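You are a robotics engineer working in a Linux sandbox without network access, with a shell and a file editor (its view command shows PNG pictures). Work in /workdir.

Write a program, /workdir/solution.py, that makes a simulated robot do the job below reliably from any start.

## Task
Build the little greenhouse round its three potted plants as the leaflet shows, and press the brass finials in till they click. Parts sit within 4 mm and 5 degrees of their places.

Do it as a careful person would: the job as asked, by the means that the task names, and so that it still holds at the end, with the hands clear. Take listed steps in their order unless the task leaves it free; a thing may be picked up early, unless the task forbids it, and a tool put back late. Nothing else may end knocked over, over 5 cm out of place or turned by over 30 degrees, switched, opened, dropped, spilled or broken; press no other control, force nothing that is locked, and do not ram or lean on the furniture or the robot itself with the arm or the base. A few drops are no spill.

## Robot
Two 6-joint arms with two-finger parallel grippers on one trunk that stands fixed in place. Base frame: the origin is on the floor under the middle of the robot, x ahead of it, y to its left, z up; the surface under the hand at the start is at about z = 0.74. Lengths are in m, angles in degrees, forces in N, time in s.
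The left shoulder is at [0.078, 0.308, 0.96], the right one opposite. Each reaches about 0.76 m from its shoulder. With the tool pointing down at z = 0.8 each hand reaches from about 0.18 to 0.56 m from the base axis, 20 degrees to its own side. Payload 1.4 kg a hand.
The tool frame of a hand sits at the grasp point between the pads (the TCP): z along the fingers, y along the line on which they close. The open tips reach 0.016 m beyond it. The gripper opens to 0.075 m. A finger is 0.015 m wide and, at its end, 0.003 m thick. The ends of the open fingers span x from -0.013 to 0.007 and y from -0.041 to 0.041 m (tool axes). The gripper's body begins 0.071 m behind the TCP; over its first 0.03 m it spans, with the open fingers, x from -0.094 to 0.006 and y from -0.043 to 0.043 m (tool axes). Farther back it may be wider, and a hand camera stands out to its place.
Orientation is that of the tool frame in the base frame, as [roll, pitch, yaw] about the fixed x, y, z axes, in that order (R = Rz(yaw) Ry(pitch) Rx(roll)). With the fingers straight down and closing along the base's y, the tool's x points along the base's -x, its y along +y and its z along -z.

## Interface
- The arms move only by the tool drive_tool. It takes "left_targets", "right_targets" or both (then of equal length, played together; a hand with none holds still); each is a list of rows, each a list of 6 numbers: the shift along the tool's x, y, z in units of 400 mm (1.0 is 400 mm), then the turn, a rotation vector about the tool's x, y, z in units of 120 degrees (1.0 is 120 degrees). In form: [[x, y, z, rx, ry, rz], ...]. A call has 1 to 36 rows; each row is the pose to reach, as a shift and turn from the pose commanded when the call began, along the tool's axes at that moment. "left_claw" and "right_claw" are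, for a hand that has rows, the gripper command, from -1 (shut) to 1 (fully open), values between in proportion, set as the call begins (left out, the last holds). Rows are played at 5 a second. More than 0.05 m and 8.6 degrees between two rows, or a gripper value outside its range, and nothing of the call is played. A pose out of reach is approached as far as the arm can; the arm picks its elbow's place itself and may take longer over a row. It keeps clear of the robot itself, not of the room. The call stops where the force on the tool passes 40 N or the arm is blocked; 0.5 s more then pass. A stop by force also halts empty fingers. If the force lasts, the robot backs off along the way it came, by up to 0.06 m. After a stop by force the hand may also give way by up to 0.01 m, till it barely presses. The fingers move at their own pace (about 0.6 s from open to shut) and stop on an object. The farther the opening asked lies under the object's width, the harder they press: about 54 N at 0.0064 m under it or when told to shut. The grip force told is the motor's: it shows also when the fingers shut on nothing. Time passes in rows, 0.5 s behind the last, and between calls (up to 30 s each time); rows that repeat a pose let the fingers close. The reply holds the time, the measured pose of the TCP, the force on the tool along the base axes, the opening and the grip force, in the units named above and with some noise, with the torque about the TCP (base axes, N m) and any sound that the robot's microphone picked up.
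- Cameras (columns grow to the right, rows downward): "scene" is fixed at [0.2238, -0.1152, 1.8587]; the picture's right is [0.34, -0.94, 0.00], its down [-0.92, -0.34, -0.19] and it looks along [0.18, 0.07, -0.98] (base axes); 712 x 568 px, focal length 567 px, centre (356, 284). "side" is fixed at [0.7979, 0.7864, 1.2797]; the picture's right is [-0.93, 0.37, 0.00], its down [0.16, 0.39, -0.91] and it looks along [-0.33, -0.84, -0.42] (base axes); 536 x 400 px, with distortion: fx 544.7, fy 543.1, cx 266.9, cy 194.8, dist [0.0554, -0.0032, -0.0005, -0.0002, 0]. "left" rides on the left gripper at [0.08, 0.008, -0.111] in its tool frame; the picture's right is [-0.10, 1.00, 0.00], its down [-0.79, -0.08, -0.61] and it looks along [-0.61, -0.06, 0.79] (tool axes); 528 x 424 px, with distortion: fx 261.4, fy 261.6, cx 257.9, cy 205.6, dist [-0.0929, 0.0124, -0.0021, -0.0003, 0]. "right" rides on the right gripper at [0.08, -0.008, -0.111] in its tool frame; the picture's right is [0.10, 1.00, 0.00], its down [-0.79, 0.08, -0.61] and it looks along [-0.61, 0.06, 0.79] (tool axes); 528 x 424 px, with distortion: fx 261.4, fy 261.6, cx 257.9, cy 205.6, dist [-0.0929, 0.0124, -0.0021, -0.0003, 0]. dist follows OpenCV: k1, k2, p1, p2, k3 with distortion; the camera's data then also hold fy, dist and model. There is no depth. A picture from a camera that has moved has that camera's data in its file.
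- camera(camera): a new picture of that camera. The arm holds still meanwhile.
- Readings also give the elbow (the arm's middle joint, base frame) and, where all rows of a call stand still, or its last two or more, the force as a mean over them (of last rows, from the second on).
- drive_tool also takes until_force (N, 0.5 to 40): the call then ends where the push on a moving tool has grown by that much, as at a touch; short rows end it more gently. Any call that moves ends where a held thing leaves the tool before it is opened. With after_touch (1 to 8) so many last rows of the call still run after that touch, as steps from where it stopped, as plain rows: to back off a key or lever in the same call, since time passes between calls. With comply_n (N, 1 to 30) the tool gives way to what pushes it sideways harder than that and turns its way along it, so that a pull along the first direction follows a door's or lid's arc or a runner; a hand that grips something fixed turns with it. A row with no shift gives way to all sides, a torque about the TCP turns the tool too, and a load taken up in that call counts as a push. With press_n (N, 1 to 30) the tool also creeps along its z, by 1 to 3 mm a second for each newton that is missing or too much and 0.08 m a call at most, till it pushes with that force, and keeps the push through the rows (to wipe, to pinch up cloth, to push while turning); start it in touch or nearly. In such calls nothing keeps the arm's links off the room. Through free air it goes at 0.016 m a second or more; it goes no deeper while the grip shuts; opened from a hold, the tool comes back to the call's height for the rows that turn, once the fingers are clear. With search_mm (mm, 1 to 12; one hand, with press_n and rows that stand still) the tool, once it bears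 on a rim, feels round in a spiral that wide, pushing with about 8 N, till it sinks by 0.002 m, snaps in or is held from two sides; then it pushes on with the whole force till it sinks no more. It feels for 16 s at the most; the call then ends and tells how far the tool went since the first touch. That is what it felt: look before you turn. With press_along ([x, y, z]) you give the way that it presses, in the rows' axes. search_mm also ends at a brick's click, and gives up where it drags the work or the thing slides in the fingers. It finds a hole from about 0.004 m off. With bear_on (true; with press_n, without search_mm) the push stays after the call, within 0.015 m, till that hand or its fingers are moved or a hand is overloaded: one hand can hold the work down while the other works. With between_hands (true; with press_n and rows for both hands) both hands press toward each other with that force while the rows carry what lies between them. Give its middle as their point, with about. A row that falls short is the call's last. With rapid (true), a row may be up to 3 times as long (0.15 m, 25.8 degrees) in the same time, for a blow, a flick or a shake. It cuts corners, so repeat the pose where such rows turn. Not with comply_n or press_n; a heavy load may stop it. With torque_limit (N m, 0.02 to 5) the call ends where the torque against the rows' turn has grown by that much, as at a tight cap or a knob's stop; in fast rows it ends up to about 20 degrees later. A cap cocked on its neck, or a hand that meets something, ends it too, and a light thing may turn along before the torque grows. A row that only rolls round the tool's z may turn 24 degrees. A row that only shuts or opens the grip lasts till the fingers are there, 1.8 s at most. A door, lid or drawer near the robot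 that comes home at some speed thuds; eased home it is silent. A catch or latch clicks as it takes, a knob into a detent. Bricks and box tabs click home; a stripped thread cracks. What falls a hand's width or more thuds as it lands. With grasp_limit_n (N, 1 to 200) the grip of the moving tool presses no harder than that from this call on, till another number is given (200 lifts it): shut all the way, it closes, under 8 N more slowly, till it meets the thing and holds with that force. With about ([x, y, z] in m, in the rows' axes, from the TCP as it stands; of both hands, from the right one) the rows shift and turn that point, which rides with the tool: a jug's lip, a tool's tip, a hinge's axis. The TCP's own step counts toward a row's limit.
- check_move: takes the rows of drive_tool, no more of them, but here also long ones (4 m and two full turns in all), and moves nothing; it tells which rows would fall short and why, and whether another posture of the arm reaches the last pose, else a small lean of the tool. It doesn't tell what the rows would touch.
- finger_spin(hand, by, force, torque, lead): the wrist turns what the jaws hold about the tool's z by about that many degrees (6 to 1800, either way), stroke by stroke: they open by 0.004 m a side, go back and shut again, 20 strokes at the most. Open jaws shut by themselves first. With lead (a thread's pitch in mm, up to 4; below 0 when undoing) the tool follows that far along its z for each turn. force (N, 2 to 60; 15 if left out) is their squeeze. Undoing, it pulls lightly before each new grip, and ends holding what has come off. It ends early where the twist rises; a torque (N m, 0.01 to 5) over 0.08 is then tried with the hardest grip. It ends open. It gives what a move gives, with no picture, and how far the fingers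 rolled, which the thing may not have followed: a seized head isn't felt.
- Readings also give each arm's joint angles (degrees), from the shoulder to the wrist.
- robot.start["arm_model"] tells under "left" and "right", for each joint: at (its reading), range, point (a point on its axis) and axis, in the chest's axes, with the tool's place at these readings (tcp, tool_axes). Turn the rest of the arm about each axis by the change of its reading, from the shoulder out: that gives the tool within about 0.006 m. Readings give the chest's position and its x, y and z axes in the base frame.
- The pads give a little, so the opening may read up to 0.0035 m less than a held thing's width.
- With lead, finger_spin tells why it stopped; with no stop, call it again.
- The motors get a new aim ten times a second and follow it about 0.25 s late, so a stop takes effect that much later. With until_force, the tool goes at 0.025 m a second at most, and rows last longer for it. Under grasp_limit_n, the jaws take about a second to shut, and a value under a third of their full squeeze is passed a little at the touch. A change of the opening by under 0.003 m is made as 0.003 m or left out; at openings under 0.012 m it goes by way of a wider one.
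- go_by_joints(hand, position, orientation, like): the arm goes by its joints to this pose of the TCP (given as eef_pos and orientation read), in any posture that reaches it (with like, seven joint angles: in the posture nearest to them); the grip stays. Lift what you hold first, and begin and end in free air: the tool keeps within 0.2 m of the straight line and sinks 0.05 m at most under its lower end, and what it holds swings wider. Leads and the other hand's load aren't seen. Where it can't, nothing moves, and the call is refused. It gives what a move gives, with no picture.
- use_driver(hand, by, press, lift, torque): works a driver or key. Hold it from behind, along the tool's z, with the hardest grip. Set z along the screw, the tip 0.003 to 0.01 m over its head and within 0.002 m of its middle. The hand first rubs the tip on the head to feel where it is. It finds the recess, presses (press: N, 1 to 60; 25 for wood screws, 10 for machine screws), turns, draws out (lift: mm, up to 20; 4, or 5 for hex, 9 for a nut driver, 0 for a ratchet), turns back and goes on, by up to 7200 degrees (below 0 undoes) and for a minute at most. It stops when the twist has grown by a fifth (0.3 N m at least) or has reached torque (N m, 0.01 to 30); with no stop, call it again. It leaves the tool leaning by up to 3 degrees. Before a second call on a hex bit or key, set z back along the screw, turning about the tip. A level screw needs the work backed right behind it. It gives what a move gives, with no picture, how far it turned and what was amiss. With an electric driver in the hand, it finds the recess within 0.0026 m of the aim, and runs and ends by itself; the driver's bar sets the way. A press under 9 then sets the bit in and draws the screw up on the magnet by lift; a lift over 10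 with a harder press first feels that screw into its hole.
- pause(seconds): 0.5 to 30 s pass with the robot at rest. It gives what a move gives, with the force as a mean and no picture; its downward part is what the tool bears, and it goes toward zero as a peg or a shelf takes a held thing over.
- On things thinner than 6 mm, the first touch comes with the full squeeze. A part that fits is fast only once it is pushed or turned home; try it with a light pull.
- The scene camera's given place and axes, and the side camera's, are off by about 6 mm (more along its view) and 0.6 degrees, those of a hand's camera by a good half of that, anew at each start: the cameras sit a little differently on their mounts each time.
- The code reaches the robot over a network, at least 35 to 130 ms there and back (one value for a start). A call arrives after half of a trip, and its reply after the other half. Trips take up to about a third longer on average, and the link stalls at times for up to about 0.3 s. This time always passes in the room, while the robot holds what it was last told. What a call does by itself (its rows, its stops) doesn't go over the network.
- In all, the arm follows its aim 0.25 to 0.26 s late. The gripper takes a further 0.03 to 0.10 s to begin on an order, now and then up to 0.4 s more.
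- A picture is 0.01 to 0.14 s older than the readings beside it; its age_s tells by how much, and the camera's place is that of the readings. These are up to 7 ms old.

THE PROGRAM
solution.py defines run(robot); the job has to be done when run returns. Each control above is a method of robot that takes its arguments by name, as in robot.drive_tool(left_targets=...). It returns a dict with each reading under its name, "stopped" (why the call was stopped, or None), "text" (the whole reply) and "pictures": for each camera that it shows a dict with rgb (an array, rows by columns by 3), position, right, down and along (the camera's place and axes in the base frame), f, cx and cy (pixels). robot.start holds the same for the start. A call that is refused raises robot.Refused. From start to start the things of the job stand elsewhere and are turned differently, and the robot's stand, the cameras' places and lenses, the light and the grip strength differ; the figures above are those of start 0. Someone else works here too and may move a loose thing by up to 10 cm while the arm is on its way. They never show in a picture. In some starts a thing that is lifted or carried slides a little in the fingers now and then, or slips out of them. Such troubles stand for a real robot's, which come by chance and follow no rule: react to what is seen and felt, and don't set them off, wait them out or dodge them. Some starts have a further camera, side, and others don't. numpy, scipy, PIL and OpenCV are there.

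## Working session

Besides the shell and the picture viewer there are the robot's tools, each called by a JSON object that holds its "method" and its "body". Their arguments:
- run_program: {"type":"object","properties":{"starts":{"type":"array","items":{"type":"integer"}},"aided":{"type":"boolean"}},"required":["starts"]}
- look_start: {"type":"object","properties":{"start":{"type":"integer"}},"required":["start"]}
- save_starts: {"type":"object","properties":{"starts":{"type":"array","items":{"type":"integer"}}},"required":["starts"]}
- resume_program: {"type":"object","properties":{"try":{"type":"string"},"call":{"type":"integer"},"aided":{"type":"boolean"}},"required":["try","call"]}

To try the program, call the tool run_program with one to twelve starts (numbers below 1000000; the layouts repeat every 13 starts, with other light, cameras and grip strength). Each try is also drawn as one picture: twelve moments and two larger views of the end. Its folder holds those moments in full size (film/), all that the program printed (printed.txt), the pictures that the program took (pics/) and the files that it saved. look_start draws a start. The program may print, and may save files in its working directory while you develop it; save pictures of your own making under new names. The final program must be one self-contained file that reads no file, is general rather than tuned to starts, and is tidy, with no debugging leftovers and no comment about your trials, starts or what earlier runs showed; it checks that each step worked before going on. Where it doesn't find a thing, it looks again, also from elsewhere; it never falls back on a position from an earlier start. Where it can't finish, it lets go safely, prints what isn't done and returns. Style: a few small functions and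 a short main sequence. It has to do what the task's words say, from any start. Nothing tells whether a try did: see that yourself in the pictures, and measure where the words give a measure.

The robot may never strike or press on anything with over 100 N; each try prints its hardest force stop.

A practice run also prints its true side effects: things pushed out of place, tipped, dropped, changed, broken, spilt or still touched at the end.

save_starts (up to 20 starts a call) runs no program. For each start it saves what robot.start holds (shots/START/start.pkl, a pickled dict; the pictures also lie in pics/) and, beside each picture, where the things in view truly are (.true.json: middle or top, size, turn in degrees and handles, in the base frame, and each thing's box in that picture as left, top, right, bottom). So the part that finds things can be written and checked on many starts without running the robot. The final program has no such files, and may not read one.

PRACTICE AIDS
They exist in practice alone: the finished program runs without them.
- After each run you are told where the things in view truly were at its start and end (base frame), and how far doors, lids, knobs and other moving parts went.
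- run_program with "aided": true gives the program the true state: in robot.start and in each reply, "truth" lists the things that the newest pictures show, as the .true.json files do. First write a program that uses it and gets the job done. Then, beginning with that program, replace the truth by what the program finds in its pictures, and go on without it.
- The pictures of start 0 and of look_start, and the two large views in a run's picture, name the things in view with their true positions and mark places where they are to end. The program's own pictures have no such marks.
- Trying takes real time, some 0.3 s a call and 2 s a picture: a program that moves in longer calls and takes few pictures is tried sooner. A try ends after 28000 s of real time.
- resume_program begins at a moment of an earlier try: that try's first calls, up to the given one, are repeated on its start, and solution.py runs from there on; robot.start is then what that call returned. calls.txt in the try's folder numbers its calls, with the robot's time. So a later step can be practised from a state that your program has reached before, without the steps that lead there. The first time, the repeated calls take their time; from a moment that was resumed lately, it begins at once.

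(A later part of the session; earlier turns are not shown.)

View /workdir/v/a.png

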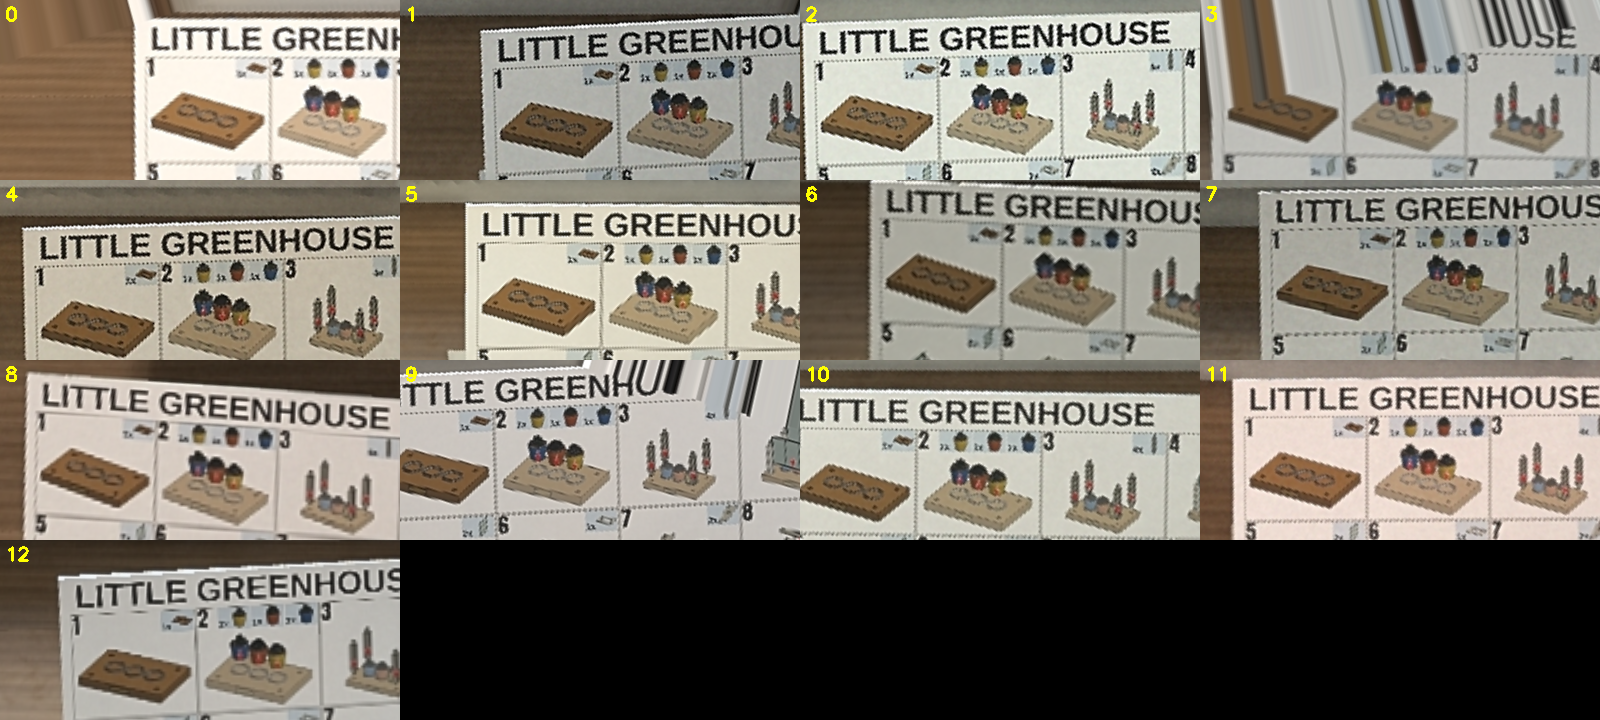

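```bash
cd /workdir; ls; ls dev runs v; wc -l dev/*.py; cat dev/kin.py
```

```text
dev
pics
runs
shots
solution.py
start0
v
dev:
b1.py
b2.py
bundle1.pkl
c1.py
c2.py
devarm.py
e1.py
e2.py
e3.py
f1.py
kin.py
o1.py
o2.py
o3.py
poses1.pkl
pshapes.py
view.py
vis.py

runs:
002_start10
003_start1
004_start4
004_start9
005_start9

v:
a.png
b.png
c.png
d.png
m0.png
m1.png
m2.png
s0.png
   34 dev/b1.py
   23 dev/b2.py
   15 dev/c1.py
   20 dev/c2.py
   52 dev/devarm.py
   32 dev/e1.py
   30 dev/e2.py
   20 dev/e3.py
   43 dev/f1.py
  100 dev/kin.py
   13 dev/o1.py
    9 dev/o2.py
   17 dev/o3.py
  125 dev/pshapes.py
   18 dev/view.py
  303 dev/vis.py
  854 total
import time
import numpy as np
import cv2
from scipy.spatial.transform import Rotation

SHOULDER_Y = {"left": 0.3, "right": -0.3}
SHOULDER_X, SHOULDER_Z, SHOULDER_OUT = 0.06, 0.96, 0.02
UPPER, FORE, FORE_BEND = 0.264, np.hypot(0.245, 0.06), np.arctan2(0.06, 0.245)
WRIST, HAND, HAND_OFFSET = 0.074, 0.1663, 0.044
SIGNS = {"left": np.array([-1, 1, 1, 1, 1, -1.0]), "right": np.array([1, 1, 1, 1, -1, 1.0])}
ZERO = np.array([0, 0, 90, 0, 90, 0.0])
LOW = np.radians([-148, -88, -88, -88, -88, -118])
HIGH = np.radians([148, 118, 85, 88, 88, 118])
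TOOL_AXES = np.array([[0, 0, 1], [0, 1, 0], [-1, 0, 0.0]])


def rot(v):
    return cv2.Rodrigues(np.asarray(v, float))[0]


def rotvec(R):
    return Rotation.from_matrix(R[:3, :3]).as_rotvec()


def pose(p=(0, 0, 0), R=None):
    T = np.eye(4)
    T[:3, 3] = p
    if R is not None:
        T[:3, :3] = R
    return T


def inv(T):
    return pose(-T[:3, :3].T @ T[:3, 3], T[:3, :3].T)


def apply(T, points):
    return np.asarray(points) @ T[:3, :3].T + T[:3, 3]


def rx(deg):
    return rot([np.radians(deg), 0, 0])


def ry(deg):
    return rot([0, np.radians(deg), 0])


def rz(deg):
    return rot([0, 0, np.radians(deg)])


def unit(v):
    v = np.asarray(v, float)
    return v / np.linalg.norm(v)


def chain(hand, q):
    """Frames of the six links and of the tool."""
    steps = [((SHOULDER_X, SHOULDER_Y[hand], SHOULDER_Z), 2), ((SHOULDER_OUT, 0, 0), 1), ((0, 0, UPPER), 1),
             ((0.245, 0, 0.06), 1), ((WRIST, 0, 0), 2), ((0, 0, 0), 0)]
    T, frames = np.eye(4), []
    for (shift, axis), angle in zip(steps, q):
        T = T @ pose(shift, rot(np.eye(3)[axis] * angle))
        frames.append(T)
    return frames + [T @ pose((HAND, 0, -HAND_OFFSET), TOOL_AXES)]


def fk(hand, q):
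    return chain(hand, q)[-1]


def ik(hand, T, margin=0.0):
    """Joint angles for a tool pose, elbow up, or None."""
    R = T[:3, :3]
    w = T[:3, 3] - HAND * R[:, 2] - HAND_OFFSET * R[:, 0] - (SHOULDER_X, SHOULDER_Y[hand], SHOULDER_Z)
    q1 = np.arctan2(w[1], w[0])
    M = rot([0, 0, -q1]) @ R @ TOOL_AXES.T
    q5 = np.arcsin(np.clip(M[1, 0], -1, 1))
    pitch = np.arctan2(-M[2, 0], M[0, 0])
    q6 = np.arctan2(-M[1, 2], M[1, 1])
    r = np.hypot(w[0], w[1]) - SHOULDER_OUT - WRIST * np.cos(pitch)
    h = w[2] + WRIST * np.sin(pitch)
    d = np.hypot(r, h)
    if d > UPPER + FORE - 0.001:
        return None
    bend = np.arccos(np.clip((d * d - UPPER ** 2 - FORE ** 2) / (2 * UPPER * FORE), -1, 1))
    q2 = np.arctan2(r, h) - np.arctan2(FORE * np.sin(bend), UPPER + FORE * np.cos(bend))
    q3 = bend - np.pi / 2 + FORE_BEND
    q = np.array([q1, q2, q3, pitch - q2 - q3, q5, q6])
    return q if np.all(q > LOW + margin) and np.all(q < HIGH - margin) else None


def joints_of(reply, hand):
    a = np.delete(np.array(reply[hand + "_joint angles"], float), 2)
    return np.radians(a - ZERO) * SIGNS[hand]


def tcp_of(reply, hand):
    return pose(reply[hand + "_eef_pos"], Rotation.from_euler("xyz", reply[hand + "_orientation"], degrees=True).as_matrix())
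```

```bash
cd /workdir; cat dev/vis.py
```

```text
# ---------------------------------------------------------------- solid models and fitting them to pictures

COLOURS = dict(white=(205, 205, 200), mat=(88, 132, 108), wood=(195, 152, 98), table=(150, 118, 92), hole=(45, 34, 26),
               frame=(48, 58, 58), brass=(175, 135, 55), grey=(150, 150, 155), finger=(45, 46, 50), blue=(60, 105, 175),
               red=(175, 95, 65), yellow=(200, 180, 65), clutter=(1, 1, 1), unknown=(130, 120, 105))
MATERIAL = {name: i for i, name in enumerate(COLOURS)}


def tones(rgb):
    """Colour as log brightness (played down, since shade changes it) and two log colour ratios."""
    r, g, b = np.moveaxis(np.log(np.asarray(rgb, np.float32) + 12), -1, 0)
    return np.stack([0.15 * (r + g + b), r - g, 0.7 * (b - 0.5 * (r + g))], -1)


TONES = tones(list(COLOURS.values()))


class Shape:
    """A union of convex solids, each a (lower outline, upper outline, material) in mm."""

    def __init__(self, solids):
        self.solids = solids
        planes, edges = [], []
        for a, b, _ in solids:
            a, b = a / 1000, b / 1000
            a2, b2 = np.roll(a, -1, 0), np.roll(b, -1, 0)
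            normals = np.vstack([np.cross(b2 - a, b - a2), np.cross(a, a2).sum(0), np.cross(b, b2).sum(0)])
            normals /= np.linalg.norm(normals, axis=1, keepdims=True)
            points = np.vstack([a, a[0], b[0]])
            normals *= np.sign(((points - np.vstack([a, b]).mean(0)) * normals).sum(1))[:, None]
            planes.append(np.c_[normals, (normals * points).sum(1)])
            edges += [np.stack(pair, 1) for pair in ((a, a2), (b, b2), (a, b))]
        self.starts = np.cumsum([0] + [len(p) for p in planes[:-1]])
        self.owner = np.repeat(np.arange(len(planes)), [len(p) for p in planes])
        self.planes = np.vstack(planes)
        self.edges = np.vstack(edges)
        self.material = np.array([MATERIAL[m] for _, _, m in solids])
        self.low, self.high = self.edges.min((0, 1)), self.edges.max((0, 1))

    def cast(self, origin, rays):
        """Distance to the first solid on each ray, and the plane that is met there."""
        slope = rays @ self.planes[:, :3].T
        t = (self.planes[:, 3] - self.planes[:, :3] @ origin) / np.where(np.abs(slope) < 1e-9, 1e-9, slope)
        entering = np.where(slope <= -1e-9, t, -np.inf)
        enter = np.maximum.reduceat(entering, self.starts, 1)
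        leave = np.minimum.reduceat(np.where(slope > -1e-9, t, np.inf), self.starts, 1)
        enter[(enter > leave) | (enter < 0)] = np.inf
        first = enter.argmin(1)
        return enter.min(1), np.where(self.owner == first[:, None], entering, -np.inf).argmax(1)


def slab(outline, lo, hi, material, axis=2):
    """A convex outline drawn out along an axis."""
    outline = np.asarray(outline, float)
    return np.insert(outline, axis, lo, 1), np.insert(outline, axis, hi, 1), material


def rectangle(x0, x1, y0, y1):
    return np.array([[x0, y0], [x1, y0], [x1, y1], [x0, y1]], float)


def block(x, y, wx, wy, z0, z1, material):
    return slab(rectangle(x - wx / 2, x + wx / 2, y - wy / 2, y + wy / 2), z0, z1, material)


def circle(x, y, radius, n=16):
    angles = (np.arange(n) + 0.5) * 2 * np.pi / n
    return np.c_[np.cos(angles), np.sin(angles)] * radius * 2 / (1 + np.cos(np.pi / n)) + (x, y)


def turned(profile, material, outline=circle(0, 0, 1)):
    """Stacked cones through a list of (height, radius)."""
    return [(np.insert(outline * r0, 2, z0, 1), np.insert(outline * r1, 2, z1, 1), material)
            for (z0, r0), (z1, r1) in zip(profile, profile[1:]) if z1 > z0]


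class Body:
    """Something with a pose in its parent's frame, and a doubt (covariance of shift and turn) about that pose."""

    def __init__(self, name, shape=None, parent=None, local=None):
        self.name, self.shape = name, shape
        self.put(parent, np.eye(4) if local is None else local)

    def put(self, parent, local, doubt=None):
        self.parent, self.local, self.expected, self.doubt = parent, local.copy(), local.copy(), doubt

    @property
    def pose(self):
        return self.local if self.parent is None else self.parent.pose @ self.local

    def hangs_on(self, other):
        return self is other or (self.parent is not None and self.parent.hangs_on(other))


def doubt(mm, degrees):
    return np.diag(np.r_[np.ones(3) * mm / 1000, np.radians(np.ones(3) * degrees)] ** 2)


def nudge(twist):
    return pose(twist[:3], rot(twist[3:]))


def twist_of(T):
    return np.r_[T[:3, 3], rotvec(T)]


def cast(bodies, origin, rays):
    """Distance, material and surface normal of what each ray meets first."""
    depth = np.full(len(rays), np.inf)
    material = np.full(len(rays), MATERIAL["unknown"])
    normal = np.zeros((len(rays), 3))
    for body in bodies:
        T, shape = body.pose, body.shape
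        o, d = (origin - T[:3, 3]) @ T[:3, :3], rays @ T[:3, :3] + 1e-12
        t0, t1 = (shape.low - o) / d, (shape.high - o) / d
        near = np.flatnonzero(np.maximum(np.minimum(t0, t1).max(1), 0) <= np.minimum(np.maximum(t0, t1).min(1), depth))
        if len(near):
            t, plane = shape.cast(o, d[near])
            hit = t < depth[near]
            near, plane = near[hit], plane[hit]
            depth[near], material[near] = t[hit], shape.material[shape.owner[plane]]
            normal[near] = shape.planes[plane, :3] @ T[:3, :3].T
    return depth, material, normal


def sample(image, uv):
    flat = uv.reshape(len(uv), -1, 2).astype(np.float32)
    return cv2.remap(image, flat, None, cv2.INTER_LINEAR, borderMode=cv2.BORDER_REPLICATE).reshape(*uv.shape[:-1], -1)


class View:
    """A picture, its lens, and the body that stands for its camera."""

    def __init__(self, picture, eye):
        self.eye = eye
        self.rgb = cv2.GaussianBlur(picture["rgb"].astype(np.float32), (0, 0), 0.6)
        self.tones = tones(self.rgb)
        self.focal = np.array([picture["f"], picture.get("fy", picture["f"])])
        self.centre = np.array([picture["cx"], picture["cy"]]) - 0.5
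        self.dist = np.array(picture.get("dist", np.zeros(5)), float)
        self.size = np.array(self.rgb.shape[1::-1])

    def project(self, points):
        T = self.eye.pose
        c = (points - T[:3, 3]) @ T[:3, :3]
        x, y = np.moveaxis(c[..., :2] / np.maximum(c[..., 2:], 1e-4), -1, 0)
        k1, k2, p1, p2, _ = self.dist
        r2 = np.minimum(x * x + y * y, 3)
        radial = 1 + r2 * (k1 + k2 * r2)
        x, y = np.clip(x, -3, 3), np.clip(y, -3, 3)
        bent = [x * radial + 2 * p1 * x * y + p2 * (r2 + 2 * x * x), y * radial + p1 * (r2 + 2 * y * y) + 2 * p2 * x * y]
        return np.stack(bent, -1) * self.focal + self.centre

    def rays(self, uv):
        flat = ((np.asarray(uv, float) - self.centre) / self.focal).reshape(-1, 1, 2)
        rays = np.c_[cv2.undistortPoints(flat, np.eye(3), self.dist)[:, 0], np.ones(len(flat))]
        return rays / np.linalg.norm(rays, axis=1, keepdims=True) @ self.eye.pose[:3, :3].T

    def inside(self, uv, border=4):
        return np.all((uv > border) & (uv < self.size - 1 - border), -1)


class Outline:
    """Points on the edges of a body that a view should show, with the change of tone expected across them."""

    def __init__(self, view, body, scene, spacing=4.0):
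        self.view, self.body = view, body
        T, origin, edges = body.pose, view.eye.pose[:3, 3], body.shape.edges
        ends = apply(T, edges)
        span = ends[:, 1] - ends[:, 0]
        part = np.clip(((origin - ends[:, 0]) * span).sum(1) / np.maximum((span * span).sum(1), 1e-12), 0, 1)
        distance = np.linalg.norm(ends[:, 0] + part[:, None] * span - origin, axis=1)
        count = np.minimum(np.linalg.norm(span, axis=1) / distance * view.focal[0] / spacing + 0.75, 120).astype(int)
        edge = np.repeat(np.arange(len(edges)), count)
        along = (np.arange(len(edge)) - np.repeat(np.cumsum(count) - count, count) + 0.5) / count[edge]
        points = ends[edge, 0] + along[:, None] * span[edge]
        uv = view.project(points)
        tangent = view.project(points + span[edge] * (0.25 / count[edge])[:, None]) - uv
        length = np.linalg.norm(tangent, axis=1)
        keep = view.inside(uv) & (length > spacing / 20)
        edge, along, points, uv = edge[keep], along[keep], points[keep], uv[keep]
        normal = tangent[keep, ::-1] * (-1, 1) / length[keep, None]
        keep, change, sure = self.visible(points, uv, normal, scene) if len(uv) else (np.zeros(0, bool), np.zeros((0, 3)), np.zeros(0))
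        self.edge, self.along = edge[keep], along[keep]
        self.points, self.normal = apply(inv(T), points[keep]), normal[keep]
        self.change, self.sure = change[keep], sure[keep]

    def visible(self, points, uv, normal, scene):
        view, origin = self.view, self.view.eye.pose[:3, 3]
        distance = np.linalg.norm(points - origin, axis=1)
        rays = (points - origin) / distance[:, None]
        aside = view.rays(uv + normal) - view.rays(uv)
        both = np.vstack([rays - 0.25 * aside, rays + 0.25 * aside])
        depth, material, facing = (a.reshape(2, len(uv), *a.shape[1:]) for a in cast(scene, origin, both))
        near = np.minimum(depth, 9) - distance
        off_plane = np.abs(near * (facing * rays).sum(2))
        own = (off_plane < 0.0017 * distance) & (np.abs(near) < 0.06 * distance)
        keep = own.any(0) & (own | (near > 0)).all(0)
        keep &= ~np.any(material == MATERIAL["clutter"], 0)
        alike = material[0] == material[1]
        keep &= ~alike | ((facing[0] * facing[1]).sum(1) < 0.8) | (off_plane.max(0) > 0.003)
        tone = TONES[material]
        tone[..., 0] += 0.13 * facing[..., 2]
        change = tone[1] - tone[0]
        size = np.linalg.norm(change, axis=1)
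        sure = np.where(np.any(material == MATERIAL["unknown"], 0), 0.5, 1) * np.clip(size / 0.25, 0.1, 1)
        return keep, change / np.maximum(size, 1e-6)[:, None], sure

    def pixels(self):
        return self.view.project(apply(self.body.pose, self.points))

    def likeness(self, uv):
        """How much the picture looks like each edge at the pixels given for it (points x tries x 2)."""
        step = 1.5 * self.normal[:, None]
        change = sample(self.view.tones, uv + step) - sample(self.view.tones, uv - step)
        size = np.linalg.norm(change, axis=2)
        agree = np.maximum((change * self.change[:, None]).sum(2), 0)
        sure = self.sure[:, None]
        return (sure * agree + (1 - sure) * 0.4 * size) / (size + 0.12)

    def measure(self, reach):
        """Where the picture has each edge, in pixels along its normal, and the weight of that finding."""
        uv, n = self.pixels(), self.normal[:, None]
        offsets = np.arange(-reach - 1, reach + 1.01, 0.5)
        line = uv[:, None] + offsets[:, None] * n
        colour = sum(sample(self.view.rgb, line + k * n[..., ::-1] * (1, -1)) for k in (-1.2, 0, 1.2)) / 3
        slope = np.linalg.norm(colour[:, 2:] - colour[:, :-2], axis=2)
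        before, here, after = slope[:, :-2], slope[:, 1:-1], slope[:, 2:]
        score = self.likeness(line[:, 2:-2]) * ((here >= before) & (here > after)) * here / (here + 3)
        best = (score * np.exp(-(offsets[2:-2] / reach) ** 2)).argmax(1)
        a, b, c, score = (v[np.arange(len(uv)), best] for v in (before, here, after, score))
        found = offsets[2:-2][best] + 0.25 * np.clip((c - a) / np.maximum(2 * b - a - c, 1e-6), -1, 1)
        self.target = (uv * self.normal).sum(1) + found
        self.weight = score ** 2

    def misses(self):
        return self.target - (self.pixels() * self.normal).sum(1)

    def motion(self, free):
        """Pixel motion of the points for a small shift and turn of each free body (points x 2 x unknowns)."""
        points = apply(self.body.pose, self.points)
        uv = self.view.project(points)
        by_shift = np.stack([self.view.project(points + 1e-5 * e) - uv for e in np.eye(3)], -1) / 1e-5
        columns = []
        for body in free:
            sign = int(self.body.hangs_on(body)) - int(self.view.eye.hangs_on(body))
            T = body.pose
            by_turn = np.cross((points - T[:3, 3])[:, None], by_shift)
            columns += [sign * by_shift @ T[:3, :3], sign * by_turn @ T[:3, :3]]
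        return np.concatenate(columns, 2)

    def support(self):
        """The share of the outline that the picture bears out."""
        self.measure(2.0)
        good = (np.abs(self.misses()) < 1.2) & (self.weight > 0.04)
        return (good * self.sure).sum() / self.sure.sum()


def outlines(views, bodies, scene, spacing=4.0):
    found = [Outline(view, body, scene, spacing) for view in views for body in bodies]
    return [o for o in found if len(o.points) > 2]


def rough_fit(body, lines, sigmas=3.0):
    """Try poses on a grid within the body's doubt, along the motions that show most, and keep the best."""
    if not lines:
        return
    root = np.linalg.cholesky(body.doubt)
    motions = [o.motion([body]) @ root for o in lines]
    across = np.vstack([np.einsum("ni,nij->nj", o.normal, m) * np.sqrt(o.sure)[:, None] for o, m in zip(lines, motions)])
    _, spread, modes = np.linalg.svd(across / np.sqrt(sum(o.sure.sum() for o in lines)), full_matrices=False)
    pixels, best = [o.pixels() for o in lines], np.zeros(6)
    for pair, width in (((0, 1), sigmas), ((2, 3), sigmas), ((0, 1), sigmas / 3), ((0, 2), sigmas / 3)):
        if max(pair) >= len(spread):
            continue
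        steps = [np.linspace(-width, width, 2 * int(min(width * spread[k] / 0.9, 16)) + 1) * (width * spread[k] > 0.9) for k in pair]
        tries = best + np.stack(np.meshgrid(*steps), -1).reshape(-1, 2) @ modes[list(pair)]
        score = sum(o.likeness(uv[:, None] + (m @ tries.T).transpose(0, 2, 1)).T @ o.sure for o, uv, m in zip(lines, pixels, motions))
        best = tries[np.argmax(score * (1 - 0.008 * (tries ** 2).sum(1)))]
    body.local = body.local @ nudge(root @ best)


def fine_fit(free, lines, reaches=(4.0, 3.0, 2.0)):
    """Robust least squares on the edges and the doubts; gives the covariance that is left."""
    prior = np.zeros((6 * len(free),) * 2)
    for i, body in enumerate(free):
        prior[6 * i:6 * i + 6, 6 * i:6 * i + 6] = np.linalg.inv(body.doubt)
    for reach in reaches:
        for o in lines:
            o.measure(reach)
        slopes = [np.einsum("ni,nij->nj", o.normal, o.motion(free)) for o in lines]
        for scale in (reach / 2, reach / 3, reach / 4):
            H, g = prior.copy(), -prior @ np.concatenate([twist_of(inv(b.expected) @ b.local) for b in free])
            for o, J in zip(lines, slopes):
                miss = o.misses()
                w = o.weight / (1 + (miss / scale) ** 2) * 1.5
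                H += J.T @ (J * w[:, None])
                g += J.T @ (miss * w)
            step = np.linalg.solve(H, g)
            for i, body in enumerate(free):
                body.local = body.local @ nudge(step[6 * i:6 * i + 6])
    return np.linalg.inv(H)
```

```bash
cd /workdir; cat dev/pshapes.py; cat dev/devarm.py; cat dev/o3.py; cat dev/view.py
```

```text
D = dict(mat_x0=-215, mat_x1=145, mat_y0=-400, mat_y1=400, base_x=132, base_y=200, base_h=20, hx=46, hy=80, hole=9.6, bx=0, by=0,
  rack_x=10, rack_wx=220, rack_wy=34, rack_h=16, stand_x=-165, stand_wx=80, stand_wy=30, stand_h=12, stand_hole=2.5, stand_sep=22,
  hold_l=70, hold_w=5, hold_h=10, hold_gap=4.5, ghold_l=80, ghold_w=5, ghold_h=10, ghold_gap=7.5,
  post_lo=15, post_hi=117, post_w=18, groove=4.6, tenon=9, tip=5, taper=3, 
  fw=5, fw_top=4, fw_bot=4, mull=1.6, mull_y=25, pane_t=3, rfw=4, rfw_long=3.5, rmull=26, roof_t=3,
  e_ox=66, e_oy=108, e_hole=10, e_sy=66, e_sw=7, e_sl=51, e_hx=46, e_hy=80,
  r_ny=66, r_nw=7, r_nh=4, r_hy=77, r_hole=5,
  g_tongue=48, g_z0=10, g_z1=16, g_x1=62, g_notch=6.5, g_nz=48, g_stop=22, g_dz=32, g_dr=7, g_top=53,
  ring_r=21, ring_h=4, ring_y=48, ring_in=18,
  pot_r0=15.5, pot_r1=20.5, pot_h=36, knob_r=6.5, knob_z=9, knob_n=3.5)
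SQUARE = rectangle(-1, 1, -1, 1)
def make_shapes(d):
    class P: pass
    p = P(); p.__dict__.update(d)
    S = {}
    kit = [slab(rectangle(p.mat_x0, p.mat_x1, p.mat_y0, p.mat_y1), -0.1, 0, 'mat'), slab(rectangle(p.mat_x0, p.mat_x1, p.mat_y0, p.mat_y1), -9, -0.1, 'wood'),
           block(p.rack_x, 365, p.rack_wx, p.rack_wy, 0, p.rack_h, 'wood'), block(p.stand_x, 365, p.stand_wx, p.stand_wy, 0, p.stand_h, 'wood')]
    kit += [slab(circle(p.stand_x + s * p.stand_sep, 365, p.stand_hole, 8), p.stand_h, p.stand_h + .05, 'hole') for s in (-1, 1)]
    kit += [block(x + s * (p.hold_gap + p.hold_w) / 2, 225, p.hold_w, p.hold_l, 0, p.hold_h, 'wood') for x in (110, 58, 6, -46) for s in (-1, 1)]
    kit += [block(x + s * (p.ghold_gap + p.ghold_w) / 2, 225, p.ghold_w, p.ghold_l, 0, p.ghold_h, 'wood') for x in (-105, -165) for s in (-1, 1)]
    S['kit'] = kit
    S['table'] = [slab(rectangle(-260, 500, -408, 1200), -40, -9, 'table')]
    S['base'] = [block(p.bx, p.by, p.base_x, p.base_y, 0, p.base_h, 'wood')] + [block(p.bx + a * p.hx, p.by + b * p.hy, p.hole, p.hole, p.base_h, p.base_h + .05, 'hole') for a in (-1, 1) for b in (-1, 1)]
    for k in (-1, 0, 1):
        S['base'] += [slab(circle(p.bx, p.by + k * p.ring_y, p.ring_r, 24), p.base_h, p.base_h + p.ring_h, 'grey'), slab(circle(p.bx, p.by + k * p.ring_y, p.ring_in, 24), p.base_h + p.ring_h, p.base_h + p.ring_h + .05, 'wood')]
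    c, w = (p.post_w + p.groove) / 4, (p.post_w - p.groove) / 2
    S['post'] = [block(a * c, b * c, w, w, p.post_lo, p.post_hi, 'white') for a in (-1, 1) for b in (-1, 1)] + \
        turned([(0, p.tip / 2), (p.taper, p.tenon / 2), (p.post_lo, p.tenon / 2)], 'white', SQUARE) + [block(0, 0, p.tenon, p.tenon, p.post_lo, p.post_hi, 'hole')] + \
        turned([(p.post_hi, p.tenon / 2), (132 - p.taper, p.tenon / 2), (132, p.tip / 2)], 'white', SQUARE)
    def pane(w, bars):
        return [block(0, s * (w - p.fw) / 2, p.pane_t, p.fw, 0, 99, 'frame') for s in (-1, 1)] + [block(0, 0, p.pane_t, w - 2 * p.fw, 0, p.fw_bot, 'frame'), block(0, 0, p.pane_t, w - 2 * p.fw, 99 - p.fw_top, 99, 'frame')] + \
            [block(0, y, p.pane_t, p.mull, p.fw_bot, 99 - p.fw_top, 'frame') for y in bars]
    S['wide'] = pane(150, (-p.mull_y, p.mull_y)); S['narrow'] = pane(82, (0,))
    S['roof'] = [block(0, s * (160 - p.rfw) / 2, 58, p.rfw, 0, p.roof_t, 'frame') for s in (-1, 1)] + [block(s * (58 - p.rfw_long) / 2, 0, p.rfw_long, 160 - 2 * p.rfw, 0, p.roof_t, 'frame') for s in (-1, 1)] + \
        [block(0, s * p.rmull, 58 - 2 * p.rfw_long, p.mull, 0, p.roof_t, 'frame') for s in (-1, 1)] + turned([(p.roof_t, p.knob_n), (p.knob_z, p.knob_n), (p.knob_z, p.knob_r), (18, p.knob_r)], 'brass')
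    S['eaves'] = [block(s * (116 + p.e_ox) / 4, 0, (116 - p.e_ox) / 2, 184, 0, 12, 'white') for s in (-1, 1)] + [block(0, s * (184 + p.e_oy) / 4, p.e_ox, (184 - p.e_oy) / 2, 0, 12, 'white') for s in (-1, 1)] + \
        [block(a * p.e_hx, b * p.e_hy, p.e_hole, p.e_hole, 12, 12.05, 'hole') for a in (-1, 1) for b in (-1, 1)] + [block(0, s * p.e_sy, p.e_sl, p.e_sw, 12, 12.05, 'hole') for s in (-1, 1)]
    S['ridge'] = [block(0, 0, 12, 170, p.r_nh, 18, 'white'), block(0, 0, 12, 2 * p.r_ny - p.r_nw, 0, p.r_nh, 'white')] + \
        [block(0, s * (85 + p.r_ny + p.r_nw / 2) / 2, 12, 85 - p.r_ny - p.r_nw / 2, 0, p.r_nh, 'white') for s in (-1, 1)] + [block(0, s * p.r_hy, p.r_hole, p.r_hole, 18, 18.05, 'hole') for s in (-1, 1)]
    S['gable'] = [block(0, 0, 6, p.g_tongue, 0, p.g_z0, 'white'), block(0, 0, 6, 2 * p.g_notch, p.g_z0, p.g_nz, 'white'), slab(circle(0, p.g_dz, p.g_dr), -3.05, 3.05, 'frame', 0)]
    for s in (-1, 1):
        S['gable'] += [slab([(s * p.g_notch, p.g_z0), (s * p.g_x1, p.g_z0), (s * p.g_x1, p.g_z1), (s * p.g_notch, p.g_top)], -3, 3, 'white', 0), block(0, s * (68 + p.g_x1) / 2, 6, 68 - p.g_x1, p.g_z0, p.g_stop, 'white')]
    for col in ('blue', 'red', 'yellow'):
        S[col] = turned([(0, p.pot_r0), (p.pot_h, p.pot_r1)], col, circle(0, 0, 1, 24)) + [slab(circle(0, 0, p.pot_r1 - 2.5, 24), p.pot_h, p.pot_h + .05, 'hole')] + turned([(p.pot_h, 15), (50, 18), (59, 9)], 'clutter', circle(0, 0, 1, 8))
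    return {k: Shape(v) for k, v in S.items()}
def finger_mask(opening):
    o = opening * 500
    return Shape([(np.array([[-10, s * (o - 1), 18], [8, s * (o - 1), 18], [8, s * (o + 5), 18], [-10, s * (o + 5), 18.]]), np.array([[-90, s * (o - 1), -72], [10, s * (o - 1), -72], [10, s * (o + 28), -72], [-90, s * (o + 28), -72.]]), 'clutter') for s in (-1, 1)] + [block(-42, 0, 108, 100, -110, -62, 'clutter')])
def draw(view, lines, s=2, crop=None, meas=False):
    im = cv2.resize(cv2.cvtColor(view.raw, cv2.COLOR_RGB2BGR), None, fx=s, fy=s, interpolation=cv2.INTER_CUBIC)
    for o in lines:
        uv = o.pixels()
        for k, (u, v) in enumerate((uv + 0.5) * s - 0.5):
            cv2.circle(im, (int(u * 16), int(v * 16)), 14, (0, 0, 255) if o.sure[k] > 0.45 else (255, 0, 255), -1, cv2.LINE_AA, 4)
    if crop: im = im[int(crop[1] * s):int(crop[3] * s), int(crop[0] * s):int(crop[2] * s)]
    return im
def cam_pose(p):
    U, _, V = np.linalg.svd(np.c_[p['right'], p['down'], p['along']])
    return pose(p['position'], U @ V)
def bundle(d, make, bodies, free, jobs, names, reaches=(4, 3, 3, 2, 2, 2), sig=3.0, spacing=4.0):
    """jobs: list of (view, fitted bodies, scene); bodies get their shape from make(d)[body.name]"""
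    d = dict(d); d0 = dict(d)
    for reach in reaches:
        S = make(d)
        for b in bodies: b.shape = S[b.name]
        L = [o for v, B, sc in jobs for o in outlines([v], B, sc, spacing)]
        dS = [make({**d, k: d[k] + 0.01}) for k in names]
        dE = {n: np.stack([(s[n].edges - S[n].edges) / 0.01 for s in dS], -1) if names else np.zeros(S[n].edges.shape + (0,)) for n in {o.body.name for o in L}}
        n = 6 * len(free) + len(names)
        H = np.zeros((n, n)); g = np.zeros(n); res = []
        for i, b in enumerate(free):
            I = np.linalg.inv(b.doubt); H[6*i:6*i+6, 6*i:6*i+6] = I; g[6*i:6*i+6] = -I @ twist_of(inv(b.expected) @ b.local)
        for j, k in enumerate(names):
            H[6*len(free)+j, 6*len(free)+j] = 1 / sig**2; g[6*len(free)+j] = (d0[k] - d[k]) / sig**2
        Js = []
        for o in L:
            o.measure(reach)
            idx = [i for i, b in enumerate(free) if o.body.hangs_on(b) or o.view.eye.hangs_on(b)]
            M = np.einsum('ni,nij->nj', o.normal, o.motion([free[i] for i in idx] + [o.body]))
            E = dE[o.body.name][o.edge]; dp = E[:, 0] * (1 - o.along)[:, None, None] + E[:, 1] * o.along[:, None, None]
            J = np.c_[M[:, :-6], np.einsum('ni,nik->nk', M[:, -6:-3], dp)]
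            cols = np.r_[[6*i+k for i in idx for k in range(6)], 6*len(free) + np.arange(len(names))].astype(int)
            Js.append((o, J, cols, o.misses()))
        x = np.zeros(n)
        for scale in (reach / 2, reach / 3, reach / 4):
            H2, g2 = H.copy(), g.copy()
            for o, J, cols, m in Js:
                w = o.weight / (1 + ((m - J @ x[cols]) / scale) ** 2) * 1.5
                H2[np.ix_(cols, cols)] += J.T @ (J * w[:, None]); g2[cols] += J.T @ (m * w)
            x = np.linalg.solve(H2, g2)
        for i, b in enumerate(free): b.local = b.local @ nudge(x[6*i:6*i+6])
        for j, k in enumerate(names): d[k] += x[6*len(free)+j]
        m = np.concatenate([(m - J @ x[cols])[o.weight > 0.1] for o, J, cols, m in Js])
        print('reach', reach, len(m), 'median miss', round(np.median(np.abs(m)), 3), flush=True)
    S = make(d)
    for b in bodies: b.shape = S[b.name]
    sd = np.sqrt(np.diag(np.linalg.inv(H2)))[6*len(free):]
    print('; '.join(f'{k}={d[k]:.2f}({s:.2f})' for k, s in zip(names, sd)))
    return d
BEAM = Shape([slab(rectangle(-120, 150, -420, 420), 780, 880, 'clutter')])
D.update(base_h=21,hole=9,rack_h=17,stand_x=-162.5,stand_wx=81,stand_h=9,stand_hole=2.2,stand_sep=22.5,hold_w=6,hold_h=16,hold_gap=3.9,ghold_w=6,ghold_gap=6.7,post_lo=16,post_hi=115.7,groove=3.4,tenon=9.2,tip=6.4,taper=2,
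 fw=6.4,fw_top=4,fw_bot=4,mull=2,pane_t=2.4,rfw=4,rfw_long=4,roof_t=2.8,e_ox=68,e_oy=110,e_sw=6.2,r_ny=66,r_nw=8,r_hy=76,r_hole=4.6,g_z1=19.7,g_x1=61.5,g_notch=6.8,g_nz=44,g_stop=24.6,g_dz=27,g_dr=7.5,g_top=53.6,
 ring_r=21.6,ring_h=1.6,ring_in=16.5,pot_r0=15,pot_r1=21.2,pot_h=38,knob_r=6.1,knob_n=4)
def truth_world(S, start):
    import json, glob
    T = {}
    for f in glob.glob(f'/workdir/shots/{start % 13}/pics/*.true.json'):
        for t in json.load(open(f))['things']: T[(t['name'], tuple(t['centre']))] = t
    w = max(t['centre'] for t in T.values() if t['name'] == 'wide pane')
    kit = Body('kit', S['kit'], None, pose((w[0] - 0.11, w[1] - 0.225, 0.749)))
    B = [kit, Body('base', S['base'], kit)]
    names = {'corner post': 'post', 'wide pane': 'wide', 'narrow pane': 'narrow', 'gable': 'gable', 'eaves frame': 'eaves', 'ridge bar': 'ridge', 'roof pane': 'roof', 'small aloe pot': 'blue', 'small moss pot': 'red', 'small houseleek pot': 'yellow'}
    for t in T.values():
        n = names[t['name']]
        B.append(Body(n, S[n], kit, inv(kit.pose) @ pose((*t['centre'][:2], t['foot_top_z'][0]), rz(t['yaw'] + 90))))
    return kit, B, Body('table', S['table'], kit)
def locate(l, B, table, prev=None):
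    p = l['pictures'][l['cam']]; h = l['cam']
    mov = Body('hand', finger_mask(l[h + '_opening'])); T = tcp_of(l, h); mov.put(None, T, doubt(8, 2.5))
    eye = Body('eye', None, mov, inv(T) @ cam_pose(p)); scene = B + [table, mov]
    v = View(p, eye); v.raw = p['rgb']
    if prev is None: rough_fit(mov, outlines([v], B, scene, 8))
    else: mov.local = T @ prev
    fine_fit([mov], outlines([v], B, scene), (6, 4)); L = outlines([v], B, scene); fine_fit([mov], L)
    return v, mov, L, scene
import pickle
LOG = []
class Arm:
    def __init__(self, robot, hand):
        self.robot, self.hand = robot, hand
        self.take(robot.start)
        self.cmd = self.tcp.copy()
    def take(self, r):
        self.reply = r
        self.tcp, self.q = tcp_of(r, self.hand), joints_of(r, self.hand)
        self.force = np.array(r[self.hand + "_force"]); self.opening = r[self.hand + "_opening"]
    def play(self, poses, claw=None, **kw):
        for i in range(0, len(poses), 36):
            part = poses[i:i + 36]
            rows = []
            for T in part:
                D = inv(self.cmd) @ T
                rows.append([float(v) for v in np.r_[D[:3, 3] / 0.4, np.degrees(rotvec(D)) / 120]])
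            a = {self.hand + "_targets": rows}
            if claw is not None: a[self.hand + "_claw"] = claw
            t0 = time.time()
            r = self.robot.drive_tool(**a, **kw)
            self.take(r)
            self.cmd = part[-1].copy()
            LOG.append(dict(kind='move', hand=self.hand, cmd=self.cmd.copy(), dt=time.time() - t0, pics=list(r.get('pictures') or {}), **{k: v for k, v in r.items() if k != 'pictures'}))
            if r["stopped"]:
                print('stopped', r['stopped']); self.cmd = self.tcp.copy(); break
        return r
    def jmove(self, T, claw=None, step=0.035):
        q0 = ik(self.hand, self.cmd); q1 = ik(self.hand, T)
        if q0 is None: q0 = self.q
        assert q1 is not None, T
        n = 1
        while True:
            P = [fk(self.hand, q0 + (q1 - q0) * k / n) for k in range(n + 1)]
            if all(np.linalg.norm((inv(a) @ b)[:3, 3]) < step and np.degrees(np.linalg.norm(rotvec(inv(a) @ b))) < 8 for a, b in zip(P, P[1:])): break
            n += 1
        return self.play(P[1:] + [P[-1]], claw)
    def line(self, T, claw=None, step=0.02, hold=0, **kw):
        D = inv(self.cmd) @ T; v = rotvec(D)
        n = int(max(np.linalg.norm(D[:3, 3]) / step, np.degrees(np.linalg.norm(v)) / 7)) + 1
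        return self.play([self.cmd @ pose(D[:3, 3] * k / n, rot(v * k / n)) for k in range(1, n + 1)] + [T] * hold, claw, **kw)
    def snap(self, name, cam=None):
        t0 = time.time()
        r = self.robot.camera(camera=cam or self.hand)
        LOG.append(dict(kind='pic', name=name, hand=self.hand, cam=cam or self.hand, cmd=self.cmd.copy(), dt=time.time() - t0, **r))
        return r
def tool(p, az=0, tilt=0, roll=0):
    """fingers lean by tilt toward azimuth az; roll about the fingers"""
    return pose(p, rz(az) @ ry(-tilt) @ np.diag([-1., 1, -1]) @ rz(roll))
def dump():
    pickle.dump(LOG, open('log.pkl', 'wb'))
exec(open('/workdir/dev/b1.py').read().split("if __name__")[0])
d,cams=pickle.load(open('/workdir/dev/bundle1.pkl','rb'));P=pics('003_start1');o=[]
def ortho(n,c,ex,ey,w=50,h=30,s=10):
    p=P[n]['pictures'][P[n]['cam']];v=View(p,Body('e',None,None,cams[n]))
    U,V=np.meshgrid(np.arange(-w/2,w/2,1/s),np.arange(h/2,-h/2,-1/s))
    X=np.array(c)+(U[...,None]*ex+V[...,None]*ey)/1000
    im=cv2.cvtColor(cv2.remap(p['rgb'],v.project(X).astype('f4'),None,cv2.INTER_CUBIC),cv2.COLOR_RGB2BGR)
    for u in range(0,w*s,5*s):
        for k in range(0,h*s,5*s): cv2.circle(im,(u,k),1,(0,0,255),-1)
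    o.append((n,im))
X,Y,Z=np.eye(3)
for n in('post_side','gable','gable4'): ortho(n,(0.262,0.2725,0.7545),X,Y)
for n in('gable4','pane3','pane2'): ortho(n,(0.443,0.309,0.7545),Y,X)
ortho('roof',(0.395,-0.24,0.759),Y,Z);ortho('pot',(0.395,-0.24,0.759),X,Z);ortho('eaves_side',(0.395,-0.24,0.759),Y,Z)
ortho('post_side2',(0.44,0.359,0.869),X,Z);ortho('gable2',(0.292,0.21,0.789),Y,Z);ortho('post_side',(0.292,0.26,0.769),Y,Z)
ortho('ridge3',(0.41,-0.369,0.759),X,Z);ortho('ridge3',(0.28,-0.369,0.759),X,Z);ortho('base_near',(0.46,-0.063,0.772),Y,X)
sheet(o,'/workdir/v/a.png',3,1)
import pickle,cv2,numpy as np,sys
def pics(run):
    L=pickle.load(open(f'/workdir/runs/{run}/log.pkl','rb'))
    P={};last={}
    for l in L:
        if l['kind']=='pic': P[l['name']]={**last,**l}
        else: last=l
    return P
def bgr(l): return cv2.cvtColor(np.ascontiguousarray(l['pictures'][l['cam']]['rgb']),cv2.COLOR_RGB2BGR)
def sheet(ims,out,cols=2,s=1.5,crop=None):
    o=[]
    for n,im in ims:
        if crop: im=im[crop[1]:crop[3],crop[0]:crop[2]]
        im=cv2.resize(im,None,fx=s,fy=s,interpolation=cv2.INTER_CUBIC); cv2.putText(im,str(n),(5,20),0,0.6,(0,255,255),2); o.append(im)
    h=max(i.shape[0] for i in o);w=max(i.shape[1] for i in o)
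    o=[cv2.copyMakeBorder(i,0,h-i.shape[0],0,w-i.shape[1],0) for i in o]
    while len(o)%cols:o.append(o[0]*0)
    cv2.imwrite(out,np.vstack([np.hstack(o[i:i+cols]) for i in range(0,len(o),cols)]))
```

```bash
cd /workdir; sed -i "s/'gable2'/'gable'/" dev/o3.py; python dev/o3.py; cat dev/b1.py; python -c "
import pickle
d,c=pickle.load(open('dev/bundle1.pkl','rb'));print(list(c))"
```

```text
import sys; sys.path.insert(0,'/workdir/dev')
from view import *
for f in ('kin','vis','pshapes'): exec(open(f'/workdir/dev/{f}.py').read())
np.set_printoptions(precision=2,suppress=True,linewidth=200)
def world(S,K=(0.46,-0.015,0.749)):
    kit=Body('kit',S['kit'],None,pose(K))
    B=[kit,Body('base',S['base'],kit)]
    def add(n,x,y,z=0,yaw=0): B.append(Body(n,S[n],kit,pose(np.array([x,y,z])/1000,rz(yaw))))
    for x in (-80,-20,40,100): add('post',x,365,1)
    for n,x in (('wide',110),('wide',58),('narrow',6),('narrow',-46),('gable',-105),('gable',-165)): add(n,x,225)
    add('eaves',65,-255);add('ridge',-113,-360,0,90);add('roof',-65,-225);add('roof',-161,-225)
    add('blue',343-460,-107+15);add('red',261-460,81+15);add('yellow',302-460,-8+15)
    return kit,B,Body('table',S['table'],kit)
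if __name__=='__main__':
    S=make_shapes(D);kit,B,table=world(S)
    P=pics('003_start1');out=[];poses={}
    for n,l in P.items():
        if n.startswith('leaf'): continue
        p=l['pictures'][l['cam']]
        scene=B+[table]
        if l['cam']=='scene':
            eye=Body('eye');eye.put(None,cam_pose(p),doubt(8,0.7));mov=eye
        else:
            mov=Body('hand',finger_mask(0.075));T=tcp_of(l,l['hand']);mov.put(None,T,doubt(8,2.5))
            eye=Body('eye',None,mov,inv(T)@cam_pose(p));scene=scene+[mov]
        v=View(p,eye);v.raw=p['rgb']
        t0=time.time()
        L=outlines([v],B,scene,8);t1=time.time();rough_fit(mov,L);t2=time.time()
        L=outlines([v],B,scene);fine_fit([mov],L,(6,4));L=outlines([v],B,scene);fine_fit([mov],L);t3=time.time()
        tw=twist_of(inv(mov.expected)@mov.local)
        print(n,tw[:3]*1000,np.degrees(tw[3:]),sum(len(o.points) for o in L),np.round(sum(o.support()*o.sure.sum() for o in L)/sum(o.sure.sum() for o in L),2),np.array([t1-t0,t2-t1,t3-t2]))
        out.append((n,draw(v,L,1.5,(0,0,528,300))));poses[n]=mov.local
    pickle.dump(poses,open('/workdir/dev/poses1.pkl','wb'))
    for k in range(4): sheet(out[6*k:6*k+6],f'/workdir/v/{"abcd"[k]}.png',2,1)
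['base_top', 'base_near', 'base_obl', 'eaves_top', 'eaves_near', 'eaves_side', 'roof', 'roof2', 'ridge', 'ridge2', 'ridge3', 'pot', 'stand', 'post_top', 'post_side', 'post_side2', 'gable', 'gable3', 'gable4', 'pane', 'pane2', 'pane3', 'fin', 'scene']
```

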